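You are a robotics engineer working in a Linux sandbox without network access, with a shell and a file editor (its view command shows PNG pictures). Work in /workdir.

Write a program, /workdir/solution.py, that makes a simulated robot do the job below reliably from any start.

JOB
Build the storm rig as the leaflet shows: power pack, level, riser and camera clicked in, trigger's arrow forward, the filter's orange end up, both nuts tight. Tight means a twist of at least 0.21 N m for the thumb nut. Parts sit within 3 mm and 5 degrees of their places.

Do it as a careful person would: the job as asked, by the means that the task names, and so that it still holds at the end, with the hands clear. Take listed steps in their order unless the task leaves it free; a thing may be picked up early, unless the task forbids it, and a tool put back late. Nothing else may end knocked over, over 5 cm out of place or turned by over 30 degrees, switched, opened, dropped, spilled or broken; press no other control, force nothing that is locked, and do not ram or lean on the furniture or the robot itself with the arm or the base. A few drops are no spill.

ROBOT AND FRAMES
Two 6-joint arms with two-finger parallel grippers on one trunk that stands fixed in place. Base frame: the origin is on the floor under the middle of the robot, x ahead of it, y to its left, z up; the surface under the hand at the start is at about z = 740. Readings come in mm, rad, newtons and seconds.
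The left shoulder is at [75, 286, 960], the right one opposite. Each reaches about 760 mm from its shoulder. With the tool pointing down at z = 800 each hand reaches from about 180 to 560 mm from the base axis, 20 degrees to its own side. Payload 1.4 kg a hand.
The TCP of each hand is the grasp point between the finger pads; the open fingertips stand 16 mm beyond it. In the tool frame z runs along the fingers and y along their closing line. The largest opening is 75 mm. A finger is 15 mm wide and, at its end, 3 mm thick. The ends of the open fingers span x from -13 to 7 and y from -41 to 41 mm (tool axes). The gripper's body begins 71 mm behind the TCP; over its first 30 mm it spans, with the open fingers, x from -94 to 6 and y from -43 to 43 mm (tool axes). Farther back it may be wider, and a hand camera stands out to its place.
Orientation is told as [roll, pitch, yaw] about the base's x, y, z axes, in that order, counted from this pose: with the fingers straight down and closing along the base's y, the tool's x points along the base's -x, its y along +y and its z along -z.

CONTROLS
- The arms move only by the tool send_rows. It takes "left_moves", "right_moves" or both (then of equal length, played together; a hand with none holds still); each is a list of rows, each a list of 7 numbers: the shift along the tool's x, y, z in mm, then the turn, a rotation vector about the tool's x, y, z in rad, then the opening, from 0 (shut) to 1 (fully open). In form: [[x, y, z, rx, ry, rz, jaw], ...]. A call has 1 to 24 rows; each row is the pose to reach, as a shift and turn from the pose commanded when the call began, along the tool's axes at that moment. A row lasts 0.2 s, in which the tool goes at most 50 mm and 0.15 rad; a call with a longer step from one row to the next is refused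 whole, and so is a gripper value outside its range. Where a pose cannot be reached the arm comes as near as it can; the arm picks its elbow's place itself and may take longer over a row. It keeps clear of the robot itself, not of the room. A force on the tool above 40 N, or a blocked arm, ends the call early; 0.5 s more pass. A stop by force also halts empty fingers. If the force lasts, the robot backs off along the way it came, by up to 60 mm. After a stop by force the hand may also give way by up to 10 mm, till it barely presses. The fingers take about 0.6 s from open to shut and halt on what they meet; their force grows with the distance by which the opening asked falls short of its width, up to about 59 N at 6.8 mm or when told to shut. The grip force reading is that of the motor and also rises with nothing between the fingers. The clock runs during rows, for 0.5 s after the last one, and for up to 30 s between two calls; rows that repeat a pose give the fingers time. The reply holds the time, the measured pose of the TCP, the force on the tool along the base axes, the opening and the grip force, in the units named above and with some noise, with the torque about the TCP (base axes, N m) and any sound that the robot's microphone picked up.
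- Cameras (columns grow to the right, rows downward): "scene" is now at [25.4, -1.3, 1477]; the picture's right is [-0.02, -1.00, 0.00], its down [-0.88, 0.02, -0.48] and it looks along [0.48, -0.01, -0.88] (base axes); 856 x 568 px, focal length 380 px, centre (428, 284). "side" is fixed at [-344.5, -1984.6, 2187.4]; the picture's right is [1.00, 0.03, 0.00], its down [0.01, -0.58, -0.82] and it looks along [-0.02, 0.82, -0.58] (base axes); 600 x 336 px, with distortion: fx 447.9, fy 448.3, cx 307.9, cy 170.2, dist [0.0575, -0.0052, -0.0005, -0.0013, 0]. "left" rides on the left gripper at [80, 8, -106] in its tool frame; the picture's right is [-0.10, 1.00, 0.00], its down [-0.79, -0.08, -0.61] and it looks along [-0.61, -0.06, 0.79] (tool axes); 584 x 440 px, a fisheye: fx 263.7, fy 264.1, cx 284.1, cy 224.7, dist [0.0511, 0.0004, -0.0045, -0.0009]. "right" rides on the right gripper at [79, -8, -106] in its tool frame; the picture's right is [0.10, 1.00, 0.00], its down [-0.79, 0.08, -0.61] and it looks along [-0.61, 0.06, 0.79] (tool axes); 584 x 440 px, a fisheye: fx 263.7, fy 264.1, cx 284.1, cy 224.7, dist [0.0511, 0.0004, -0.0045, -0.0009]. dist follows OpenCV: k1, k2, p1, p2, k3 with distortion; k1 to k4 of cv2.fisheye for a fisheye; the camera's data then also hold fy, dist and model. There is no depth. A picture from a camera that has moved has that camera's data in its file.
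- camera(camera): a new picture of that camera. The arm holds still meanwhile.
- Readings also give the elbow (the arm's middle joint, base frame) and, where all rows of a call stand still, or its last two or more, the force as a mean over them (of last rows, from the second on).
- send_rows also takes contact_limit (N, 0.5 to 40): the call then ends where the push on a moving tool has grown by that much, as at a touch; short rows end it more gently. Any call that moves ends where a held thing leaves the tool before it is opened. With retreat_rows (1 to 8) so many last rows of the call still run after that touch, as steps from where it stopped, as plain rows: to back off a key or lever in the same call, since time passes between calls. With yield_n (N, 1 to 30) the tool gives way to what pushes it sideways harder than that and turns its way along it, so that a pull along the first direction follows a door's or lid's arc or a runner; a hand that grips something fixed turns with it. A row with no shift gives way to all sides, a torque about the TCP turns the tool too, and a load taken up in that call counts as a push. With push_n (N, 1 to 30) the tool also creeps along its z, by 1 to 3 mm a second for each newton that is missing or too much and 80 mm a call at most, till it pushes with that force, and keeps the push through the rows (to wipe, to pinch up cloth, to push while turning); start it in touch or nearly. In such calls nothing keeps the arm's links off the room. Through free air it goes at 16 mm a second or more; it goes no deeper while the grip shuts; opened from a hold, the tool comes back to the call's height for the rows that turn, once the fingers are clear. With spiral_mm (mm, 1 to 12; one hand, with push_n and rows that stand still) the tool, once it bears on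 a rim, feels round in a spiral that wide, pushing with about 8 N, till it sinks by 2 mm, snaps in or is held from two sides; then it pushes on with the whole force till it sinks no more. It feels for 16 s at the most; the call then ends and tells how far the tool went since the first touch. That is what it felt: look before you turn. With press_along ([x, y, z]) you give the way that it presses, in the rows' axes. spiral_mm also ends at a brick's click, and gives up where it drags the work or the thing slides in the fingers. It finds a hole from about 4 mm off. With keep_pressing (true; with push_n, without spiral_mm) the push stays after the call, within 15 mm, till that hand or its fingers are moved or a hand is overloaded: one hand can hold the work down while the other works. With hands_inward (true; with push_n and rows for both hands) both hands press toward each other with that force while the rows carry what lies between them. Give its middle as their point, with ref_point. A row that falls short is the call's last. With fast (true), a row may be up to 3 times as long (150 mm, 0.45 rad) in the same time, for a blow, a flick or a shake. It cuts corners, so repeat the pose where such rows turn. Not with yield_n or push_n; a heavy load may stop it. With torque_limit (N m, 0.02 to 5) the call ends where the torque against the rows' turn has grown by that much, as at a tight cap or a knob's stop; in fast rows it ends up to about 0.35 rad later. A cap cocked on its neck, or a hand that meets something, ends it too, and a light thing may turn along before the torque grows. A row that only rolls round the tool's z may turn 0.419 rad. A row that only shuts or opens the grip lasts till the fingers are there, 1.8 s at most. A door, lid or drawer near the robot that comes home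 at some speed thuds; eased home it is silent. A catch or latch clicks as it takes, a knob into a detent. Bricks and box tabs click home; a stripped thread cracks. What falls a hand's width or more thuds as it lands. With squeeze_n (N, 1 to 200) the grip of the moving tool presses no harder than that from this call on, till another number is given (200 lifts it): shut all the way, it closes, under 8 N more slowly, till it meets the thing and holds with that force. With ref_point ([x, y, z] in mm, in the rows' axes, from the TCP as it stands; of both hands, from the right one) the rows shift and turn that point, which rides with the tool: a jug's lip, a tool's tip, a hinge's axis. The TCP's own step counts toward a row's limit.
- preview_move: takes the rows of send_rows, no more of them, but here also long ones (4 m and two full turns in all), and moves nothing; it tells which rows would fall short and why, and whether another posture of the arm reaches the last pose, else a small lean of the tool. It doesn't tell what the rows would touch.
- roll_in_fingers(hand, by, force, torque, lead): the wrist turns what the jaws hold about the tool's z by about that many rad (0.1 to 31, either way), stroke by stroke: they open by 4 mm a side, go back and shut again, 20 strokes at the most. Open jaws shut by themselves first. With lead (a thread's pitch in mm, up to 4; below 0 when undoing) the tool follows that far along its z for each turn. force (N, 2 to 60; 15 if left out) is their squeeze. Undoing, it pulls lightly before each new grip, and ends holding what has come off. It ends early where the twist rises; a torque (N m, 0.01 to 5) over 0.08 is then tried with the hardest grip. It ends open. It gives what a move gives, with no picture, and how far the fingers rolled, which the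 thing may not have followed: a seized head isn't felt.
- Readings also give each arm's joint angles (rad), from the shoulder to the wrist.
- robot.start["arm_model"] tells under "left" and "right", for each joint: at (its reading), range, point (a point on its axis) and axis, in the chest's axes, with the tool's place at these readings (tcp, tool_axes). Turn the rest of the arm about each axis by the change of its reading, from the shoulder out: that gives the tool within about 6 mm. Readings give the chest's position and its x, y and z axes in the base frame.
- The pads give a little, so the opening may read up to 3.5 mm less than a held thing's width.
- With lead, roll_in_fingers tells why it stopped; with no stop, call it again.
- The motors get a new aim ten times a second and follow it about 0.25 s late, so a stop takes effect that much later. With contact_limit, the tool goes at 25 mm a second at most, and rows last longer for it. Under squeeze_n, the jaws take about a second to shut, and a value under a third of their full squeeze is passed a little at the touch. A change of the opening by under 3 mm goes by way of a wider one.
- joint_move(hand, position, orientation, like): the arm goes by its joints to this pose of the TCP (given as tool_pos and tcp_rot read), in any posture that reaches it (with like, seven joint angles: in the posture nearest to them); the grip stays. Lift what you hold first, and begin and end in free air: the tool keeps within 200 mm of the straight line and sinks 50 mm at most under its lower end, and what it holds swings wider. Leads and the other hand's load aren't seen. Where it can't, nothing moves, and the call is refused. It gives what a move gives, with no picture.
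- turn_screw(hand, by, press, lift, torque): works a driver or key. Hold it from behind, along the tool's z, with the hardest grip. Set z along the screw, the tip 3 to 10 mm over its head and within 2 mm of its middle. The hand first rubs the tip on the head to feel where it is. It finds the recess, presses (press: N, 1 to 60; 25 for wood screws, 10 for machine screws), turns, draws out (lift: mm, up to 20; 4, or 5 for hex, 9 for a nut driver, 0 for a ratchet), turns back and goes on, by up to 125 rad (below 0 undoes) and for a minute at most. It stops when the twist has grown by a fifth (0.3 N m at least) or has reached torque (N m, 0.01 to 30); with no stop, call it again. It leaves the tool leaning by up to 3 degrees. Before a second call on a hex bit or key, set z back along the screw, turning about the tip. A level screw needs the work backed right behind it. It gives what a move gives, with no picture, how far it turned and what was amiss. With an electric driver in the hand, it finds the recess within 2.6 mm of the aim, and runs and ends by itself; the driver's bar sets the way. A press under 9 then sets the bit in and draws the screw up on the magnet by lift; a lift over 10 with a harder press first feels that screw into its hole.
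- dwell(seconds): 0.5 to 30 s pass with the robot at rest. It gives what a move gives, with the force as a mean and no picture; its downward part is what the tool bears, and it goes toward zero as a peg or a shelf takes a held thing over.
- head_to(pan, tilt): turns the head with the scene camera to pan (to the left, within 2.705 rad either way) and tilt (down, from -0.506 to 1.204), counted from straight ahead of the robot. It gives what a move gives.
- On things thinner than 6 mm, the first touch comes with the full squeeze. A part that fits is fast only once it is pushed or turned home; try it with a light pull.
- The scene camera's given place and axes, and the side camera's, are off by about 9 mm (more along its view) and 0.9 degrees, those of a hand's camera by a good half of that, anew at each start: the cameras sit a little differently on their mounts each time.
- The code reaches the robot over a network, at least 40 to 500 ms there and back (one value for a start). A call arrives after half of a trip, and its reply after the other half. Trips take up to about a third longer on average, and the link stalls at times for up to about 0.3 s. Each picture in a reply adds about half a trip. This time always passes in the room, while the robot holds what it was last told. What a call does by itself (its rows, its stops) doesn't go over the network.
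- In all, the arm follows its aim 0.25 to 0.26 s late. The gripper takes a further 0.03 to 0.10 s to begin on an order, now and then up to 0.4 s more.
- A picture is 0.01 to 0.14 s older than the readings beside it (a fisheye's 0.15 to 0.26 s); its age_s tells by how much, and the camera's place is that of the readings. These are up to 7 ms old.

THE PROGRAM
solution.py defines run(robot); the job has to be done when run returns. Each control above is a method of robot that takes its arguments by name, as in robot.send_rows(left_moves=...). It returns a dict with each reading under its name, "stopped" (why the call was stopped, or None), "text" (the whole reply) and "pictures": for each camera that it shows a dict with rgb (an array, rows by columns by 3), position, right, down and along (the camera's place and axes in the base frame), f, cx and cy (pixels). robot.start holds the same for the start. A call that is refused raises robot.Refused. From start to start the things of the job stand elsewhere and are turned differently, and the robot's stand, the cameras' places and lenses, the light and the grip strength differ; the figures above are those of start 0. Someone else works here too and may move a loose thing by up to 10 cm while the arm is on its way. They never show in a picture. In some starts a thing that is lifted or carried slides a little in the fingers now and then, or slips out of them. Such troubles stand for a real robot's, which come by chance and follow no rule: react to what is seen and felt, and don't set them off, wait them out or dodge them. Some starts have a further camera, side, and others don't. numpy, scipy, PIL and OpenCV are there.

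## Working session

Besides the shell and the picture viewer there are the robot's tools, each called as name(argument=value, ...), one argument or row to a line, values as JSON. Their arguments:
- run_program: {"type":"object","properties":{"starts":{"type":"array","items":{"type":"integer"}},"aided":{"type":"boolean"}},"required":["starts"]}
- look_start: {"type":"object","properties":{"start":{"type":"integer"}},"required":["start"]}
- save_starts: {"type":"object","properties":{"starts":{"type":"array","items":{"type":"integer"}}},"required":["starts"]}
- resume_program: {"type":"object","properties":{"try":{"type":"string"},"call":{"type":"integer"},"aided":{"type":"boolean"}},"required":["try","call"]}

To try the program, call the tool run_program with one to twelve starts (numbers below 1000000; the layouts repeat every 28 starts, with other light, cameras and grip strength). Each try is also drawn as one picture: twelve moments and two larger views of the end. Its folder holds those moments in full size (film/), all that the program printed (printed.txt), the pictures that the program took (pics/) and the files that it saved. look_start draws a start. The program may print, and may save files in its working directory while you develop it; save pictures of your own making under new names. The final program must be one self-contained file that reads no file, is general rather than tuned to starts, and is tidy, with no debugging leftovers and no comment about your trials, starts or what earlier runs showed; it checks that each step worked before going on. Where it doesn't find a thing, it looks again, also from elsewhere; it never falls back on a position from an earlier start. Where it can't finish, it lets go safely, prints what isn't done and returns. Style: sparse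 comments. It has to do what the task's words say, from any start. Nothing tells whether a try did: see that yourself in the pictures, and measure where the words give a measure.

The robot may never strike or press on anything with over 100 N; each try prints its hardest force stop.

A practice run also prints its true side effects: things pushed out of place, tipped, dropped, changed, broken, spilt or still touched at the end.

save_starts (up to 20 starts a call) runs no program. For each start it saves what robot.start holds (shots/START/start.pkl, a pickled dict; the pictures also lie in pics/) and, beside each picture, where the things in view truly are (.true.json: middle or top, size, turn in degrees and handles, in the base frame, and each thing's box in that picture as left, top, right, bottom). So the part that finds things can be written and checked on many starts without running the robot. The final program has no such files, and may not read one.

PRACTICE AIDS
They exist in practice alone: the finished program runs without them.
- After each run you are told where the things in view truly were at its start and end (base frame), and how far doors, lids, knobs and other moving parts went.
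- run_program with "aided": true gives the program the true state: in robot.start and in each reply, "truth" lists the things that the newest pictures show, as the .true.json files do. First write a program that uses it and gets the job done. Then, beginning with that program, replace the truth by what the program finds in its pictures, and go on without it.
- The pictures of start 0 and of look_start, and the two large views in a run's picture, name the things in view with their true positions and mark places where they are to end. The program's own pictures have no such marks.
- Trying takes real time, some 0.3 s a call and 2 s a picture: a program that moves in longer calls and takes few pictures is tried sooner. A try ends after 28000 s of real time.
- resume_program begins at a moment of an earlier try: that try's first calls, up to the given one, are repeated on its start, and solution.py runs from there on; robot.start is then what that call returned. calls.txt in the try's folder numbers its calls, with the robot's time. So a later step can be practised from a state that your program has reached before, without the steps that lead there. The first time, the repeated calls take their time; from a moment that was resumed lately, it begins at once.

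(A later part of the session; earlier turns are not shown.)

View /workdir/runs/046_start216/film.png

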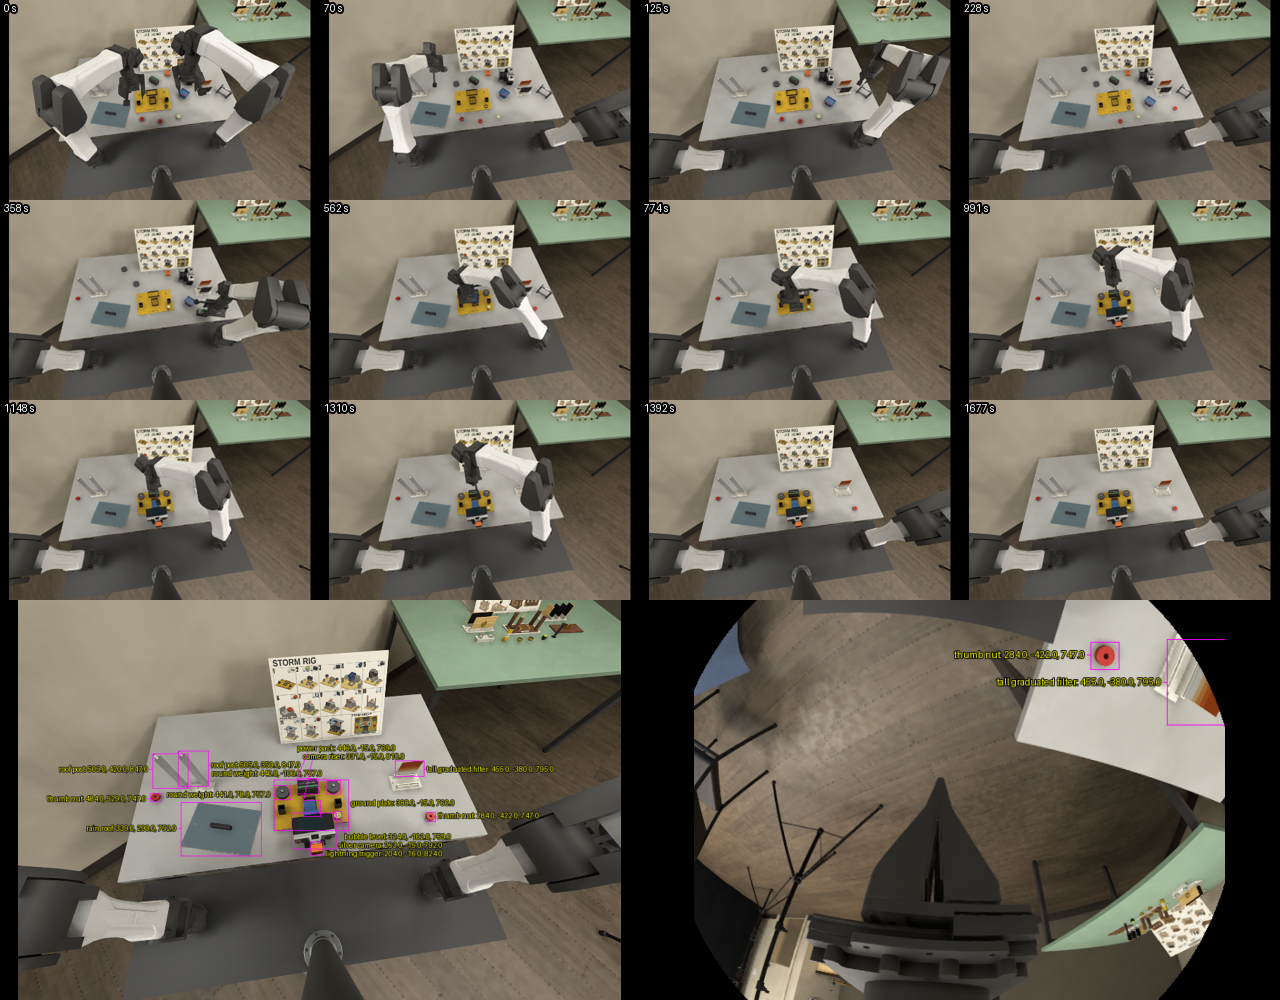

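run_program(
  starts=[224,225,226,227,228],
  aided=false,
)

```text
start 224: the program ran to its end; ended at 1847 s after 828 calls; force stops 0; side effects: none; picture: runs/047_start224/film.png
truly, at the start (base frame, mm): ground plate middle [381.0, -42.0, 760.0], turned -95.0 degrees; lightning trigger middle [240.0, -184.0, 755.0], turned 68.0 degrees; filter holder middle [346.0, -419.0, 781.0], turned -78.0 degrees; square dark filter middle [414.0, -430.0, 782.0], turned -90.0 degrees; tall graduated filter middle [455.0, -430.0, 795.0], turned -90.0 degrees; round weight middle [693.0, 200.0, 748.0], turned -71.0 degrees; round weight middle [562.0, -13.0, 748.0], turned 179.0 degrees; roof post middle [505.0, 370.0, 847.0], turned -90.0 degrees; roof post middle [505.0, 300.0, 847.0], turned -90.0 degrees; rain roof middle [352.0, 261.0, 752.0], turned -88.0 degrees; camera riser middle [569.0, -380.0, 766.0], turned 99.0 degrees; power pack middle [575.0, -196.0, 760.0], turned -81.0 degrees; bubble level middle [235.0, -101.0, 750.0], turned -37.0 degrees; silver camera middle [446.0, -267.0, 788.0], turned 100.0 degrees; thumb nut middle [501.0, 212.0, 747.0], turned 5.0 degrees; thumb nut middle [238.0, 5.0, 747.0], turned -110.0 degrees
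truly, at the end (base frame, mm): ground plate middle [363.0, -22.0, 760.0], turned -75.0 degrees; lightning trigger middle [370.0, -20.0, 901.0], turned -75.0 degrees; filter holder middle [282.0, -44.0, 838.0], turned -75.0 degrees; square dark filter middle [283.0, -44.0, 838.0], turned 105.0 degrees; tall graduated filter middle [275.0, -46.0, 850.0], turned 105.0 degrees; round weight middle [390.0, 81.0, 757.0], turned 179.0 degrees; round weight middle [437.0, -97.0, 757.0], turned -116.0 degrees; roof post middle [370.0, -121.0, 851.0], turned -167.0 degrees; roof post middle [319.0, 67.0, 851.0], turned -167.0 degrees; rain roof middle [344.0, -28.0, 947.0], turned -75.0 degrees; camera riser middle [356.0, -26.0, 775.0], turned -75.0 degrees; power pack middle [419.0, -7.0, 769.0], turned -75.0 degrees; bubble level middle [324.0, -123.0, 759.0], turned -89.0 degrees; silver camera middle [338.0, -29.0, 843.0], turned -75.0 degrees; thumb nut middle [370.0, -121.0, 945.0], turned 85.0 degrees; thumb nut middle [319.0, 67.0, 945.0], turned 132.0 degrees
Setback: no bubble level is in sight.
Setback: the camera riser does not stand as expected.
The storm rig is built.

start 225: the program ran to its end; ended at 1742 s after 727 calls; force stops 0; side effects: none; picture: runs/047_start225/film.png
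truly, at the start (base frame, mm): ground plate middle [353.0, -58.0, 760.0], turned -91.0 degrees; lightning trigger middle [566.0, -385.0, 755.0], turned 86.0 degrees; filter holder middle [254.0, -511.0, 781.0], turned -28.0 degrees; square dark filter middle [364.0, -480.0, 782.0], turned -90.0 degrees; tall graduated filter middle [405.0, -480.0, 795.0], turned -90.0 degrees; round weight middle [325.0, 385.0, 748.0], turned -135.0 degrees; round weight middle [584.0, 238.0, 748.0], turned -103.0 degrees; roof post middle [455.0, 320.0, 847.0], turned -90.0 degrees; roof post middle [455.0, 250.0, 847.0], turned -90.0 degrees; rain roof middle [295.0, 212.0, 752.0], turned 158.0 degrees; camera riser middle [219.0, -316.0, 766.0], turned 125.0 degrees; power pack middle [489.0, -217.0, 760.0], turned -119.0 degrees; bubble level middle [494.0, -5.0, 750.0], turned -119.0 degrees; silver camera middle [360.0, -301.0, 788.0], turned -91.0 degrees; thumb nut middle [200.0, 56.0, 747.0], turned -87.0 degrees; thumb nut middle [294.0, -447.0, 747.0], turned -77.0 degrees
truly, at the end (base frame, mm): ground plate middle [343.0, -59.0, 760.0], turned -76.0 degrees; lightning trigger middle [351.0, -58.0, 901.0], turned -75.0 degrees; filter holder middle [262.0, -79.0, 838.0], turned -76.0 degrees; square dark filter middle [263.0, -79.0, 838.0], turned 104.0 degrees; tall graduated filter middle [254.0, -81.0, 850.0], turned 104.0 degrees; round weight middle [372.0, 43.0, 757.0], turned -60.0 degrees; round weight middle [416.0, -135.0, 757.0], turned 145.0 degrees; roof post middle [347.0, -158.0, 851.0], turned -167.0 degrees; roof post middle [301.0, 30.0, 851.0], turned -168.0 degrees; rain roof middle [323.0, -63.0, 947.0], turned 104.0 degrees; camera riser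 middle [336.0, -63.0, 775.0], turned -76.0 degrees; power pack middle [400.0, -45.0, 769.0], turned -76.0 degrees; bubble level middle [303.0, -160.0, 759.0], turned -168.0 degrees; silver camera middle [318.0, -65.0, 843.0], turned -76.0 degrees; thumb nut middle [300.0, 30.0, 945.0], turned 105.0 degrees; thumb nut middle [347.0, -158.0, 945.0], turned 165.0 degrees
The storm rig is built.

start 226: the program ran to its end; ended at 3097 s after 1428 calls; force stops 0; side effects: none; picture: runs/047_start226/film.png
truly, at the start (base frame, mm): ground plate middle [451.0, -120.0, 760.0], turned -92.0 degrees; lightning trigger middle [565.0, -499.0, 755.0], turned -53.0 degrees; filter holder middle [300.0, -514.0, 781.0], turned -95.0 degrees; square dark filter middle [464.0, -480.0, 782.0], turned -90.0 degrees; tall graduated filter middle [505.0, -480.0, 795.0], turned -90.0 degrees; round weight middle [623.0, 326.0, 748.0], turned -108.0 degrees; round weight middle [578.0, 85.0, 748.0], turned -102.0 degrees; roof post middle [555.0, 320.0, 847.0], turned -90.0 degrees; roof post middle [555.0, 250.0, 847.0], turned -90.0 degrees; rain roof middle [404.0, 210.0, 752.0], turned -60.0 degrees; camera riser middle [386.0, -382.0, 766.0], turned -161.0 degrees; power pack middle [644.0, -53.0, 760.0], turned 130.0 degrees; bubble level middle [316.0, -249.0, 750.0], turned -36.0 degrees; silver camera middle [603.0, -373.0, 788.0], turned -179.0 degrees; thumb nut middle [297.0, -189.0, 747.0], turned -122.0 degrees; thumb nut middle [251.0, -43.0, 747.0], turned -95.0 degrees
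truly, at the end (base frame, mm): ground plate middle [399.0, -123.0, 760.0], turned -74.0 degrees; filter holder middle [318.0, -145.0, 838.0], turned -75.0 degrees; square dark filter middle [319.0, -145.0, 838.0], turned 15.0 degrees; tall graduated filter middle [311.0, -147.0, 850.0], turned 105.0 degrees; round weight middle [475.0, -197.0, 757.0], turned -129.0 degrees; round weight middle [424.0, -20.0, 757.0], turned -38.0 degrees; roof post middle [354.0, -35.0, 851.0], turned -166.0 degrees; roof post middle [407.0, -221.0, 851.0], turned -166.0 degrees; rain roof middle [381.0, -127.0, 947.0], turned -74.0 degrees; camera riser middle [392.0, -127.0, 775.0], turned -74.0 degrees; power pack middle [455.0, -107.0, 769.0], turned -74.0 degrees; bubble level middle [361.0, -225.0, 759.0], turned -40.0 degrees; silver camera middle [374.0, -129.0, 843.0], turned -75.0 degrees; thumb nut middle [407.0, -221.0, 945.0], turned -36.0 degrees; thumb nut middle [355.0, -35.0, 945.0], turned 140.0 degrees
Setback: the square dark filter slipped out of the fingers.
Setback: the roof post did not go home.
Setback: the roof post did not go home.
Setback: the roof post did not go home.
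Setback: the roof post did not go home.
Setback: the roof post did not go home.
The storm rig is built.

start 227: the program ran to its end; ended at 2194 s after 928 calls; force stops 1, the hardest at 40 N; side effects: none; picture: runs/047_start227/film.png
truly, at the start (base frame, mm): ground plate middle [440.0, -218.0, 760.0], turned -84.0 degrees; lightning trigger middle [566.0, -577.0, 755.0], turned -156.0 degrees; filter holder middle [357.0, -552.0, 781.0], turned 119.0 degrees; square dark filter middle [464.0, -580.0, 782.0], turned -90.0 degrees; tall graduated filter middle [505.0, -580.0, 795.0], turned -90.0 degrees; round weight middle [523.0, 27.0, 748.0], turned 12.0 degrees; round weight middle [728.0, 122.0, 748.0], turned 169.0 degrees; roof post middle [555.0, 220.0, 847.0], turned -90.0 degrees; roof post middle [555.0, 150.0, 847.0], turned -90.0 degrees; rain roof middle [374.0, 52.0, 752.0], turned -88.0 degrees; camera riser middle [409.0, -438.0, 766.0], turned 84.0 degrees; power pack middle [604.0, -215.0, 760.0], turned 89.0 degrees; bubble level middle [584.0, -329.0, 750.0], turned -57.0 degrees; silver camera middle [528.0, -426.0, 788.0], turned 5.0 degrees; thumb nut middle [298.0, -143.0, 747.0], turned -142.0 degrees; thumb nut middle [292.0, -413.0, 747.0], turned -113.0 degrees
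truly, at the end (base frame, mm): ground plate middle [405.0, -55.0, 760.0], turned -85.0 degrees; lightning trigger middle [413.0, -55.0, 901.0], turned -85.0 degrees; filter holder middle [322.0, -62.0, 838.0], turned -85.0 degrees; square dark filter middle [323.0, -62.0, 838.0], turned 95.0 degrees; tall graduated filter middle [314.0, -63.0, 850.0], turned 95.0 degrees; round weight middle [449.0, 41.0, 757.0], turned -15.0 degrees; round weight middle [465.0, -141.0, 757.0], turned 62.0 degrees; roof post middle [394.0, -153.0, 851.0], turned -176.0 degrees; roof post middle [377.0, 40.0, 851.0], turned -177.0 degrees; rain roof middle [385.0, -56.0, 947.0], turned -85.0 degrees; camera riser middle [398.0, -58.0, 775.0], turned -85.0 degrees; power pack middle [463.0, -50.0, 769.0], turned -85.0 degrees; bubble level middle [349.0, -148.0, 759.0], turned -176.0 degrees; silver camera middle [379.0, -57.0, 843.0], turned -85.0 degrees; thumb nut middle [377.0, 40.0, 945.0], turned 44.0 degrees; thumb nut middle [394.0, -153.0, 945.0], turned 10.0 degrees
Setback: the round weight does not stand as expected.
Setback: the left arm cannot reach there.
Setback: the round weight does not stand as expected.
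The storm rig is built.

start 228: the program ran to its end; ended at 1921 s after 765 calls; force stops 0; side effects: none; picture: runs/047_start228/film.png
truly, at the start (base frame, mm): ground plate middle [421.0, -38.0, 760.0], turned -91.0 degrees; lightning trigger middle [536.0, -469.0, 755.0], turned -86.0 degrees; filter holder middle [293.0, -495.0, 781.0], turned 84.0 degrees; square dark filter middle [414.0, -430.0, 782.0], turned -90.0 degrees; tall graduated filter middle [455.0, -430.0, 795.0], turned -90.0 degrees; round weight middle [642.0, 254.0, 748.0], turned 2.0 degrees; round weight middle [598.0, 72.0, 748.0], turned 15.0 degrees; roof post middle [505.0, 370.0, 847.0], turned -90.0 degrees; roof post middle [505.0, 300.0, 847.0], turned -90.0 degrees; rain roof middle [345.0, 228.0, 752.0], turned -162.0 degrees; camera riser middle [365.0, -282.0, 766.0], turned 7.0 degrees; power pack middle [594.0, -152.0, 760.0], turned -178.0 degrees; bubble level middle [265.0, -35.0, 750.0], turned 102.0 degrees; silver camera middle [495.0, -298.0, 788.0], turned -71.0 degrees; thumb nut middle [259.0, 22.0, 747.0], turned -121.0 degrees; thumb nut middle [585.0, -39.0, 747.0], turned -63.0 degrees
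truly, at the end (base frame, mm): ground plate middle [307.0, -42.0, 760.0], turned -90.0 degrees; lightning trigger middle [314.0, -41.0, 901.0], turned -91.0 degrees; filter holder middle [223.0, -41.0, 838.0], turned -91.0 degrees; square dark filter middle [224.0, -41.0, 838.0], turned 89.0 degrees; tall graduated filter middle [215.0, -41.0, 850.0], turned 89.0 degrees; round weight middle [359.0, 50.0, 757.0], turned -25.0 degrees; round weight middle [358.0, -134.0, 757.0], turned -13.0 degrees; roof post middle [286.0, -139.0, 851.0], turned 178.0 degrees; roof post middle [287.0, 55.0, 851.0], turned 178.0 degrees; rain roof middle [286.0, -42.0, 947.0], turned 90.0 degrees; camera riser middle [299.0, -44.0, 775.0], turned -91.0 degrees; power pack middle [365.0, -42.0, 769.0], turned -90.0 degrees; bubble level middle [242.0, -129.0, 759.0], turned 60.0 degrees; silver camera middle [281.0, -41.0, 843.0], turned -91.0 degrees; thumb nut middle [286.0, -139.0, 945.0], turned -76.0 degrees; thumb nut middle [287.0, 55.0, 945.0], turned -3.0 degrees
Setback: the lightning trigger does not stand as expected.
The storm rig is built.
```

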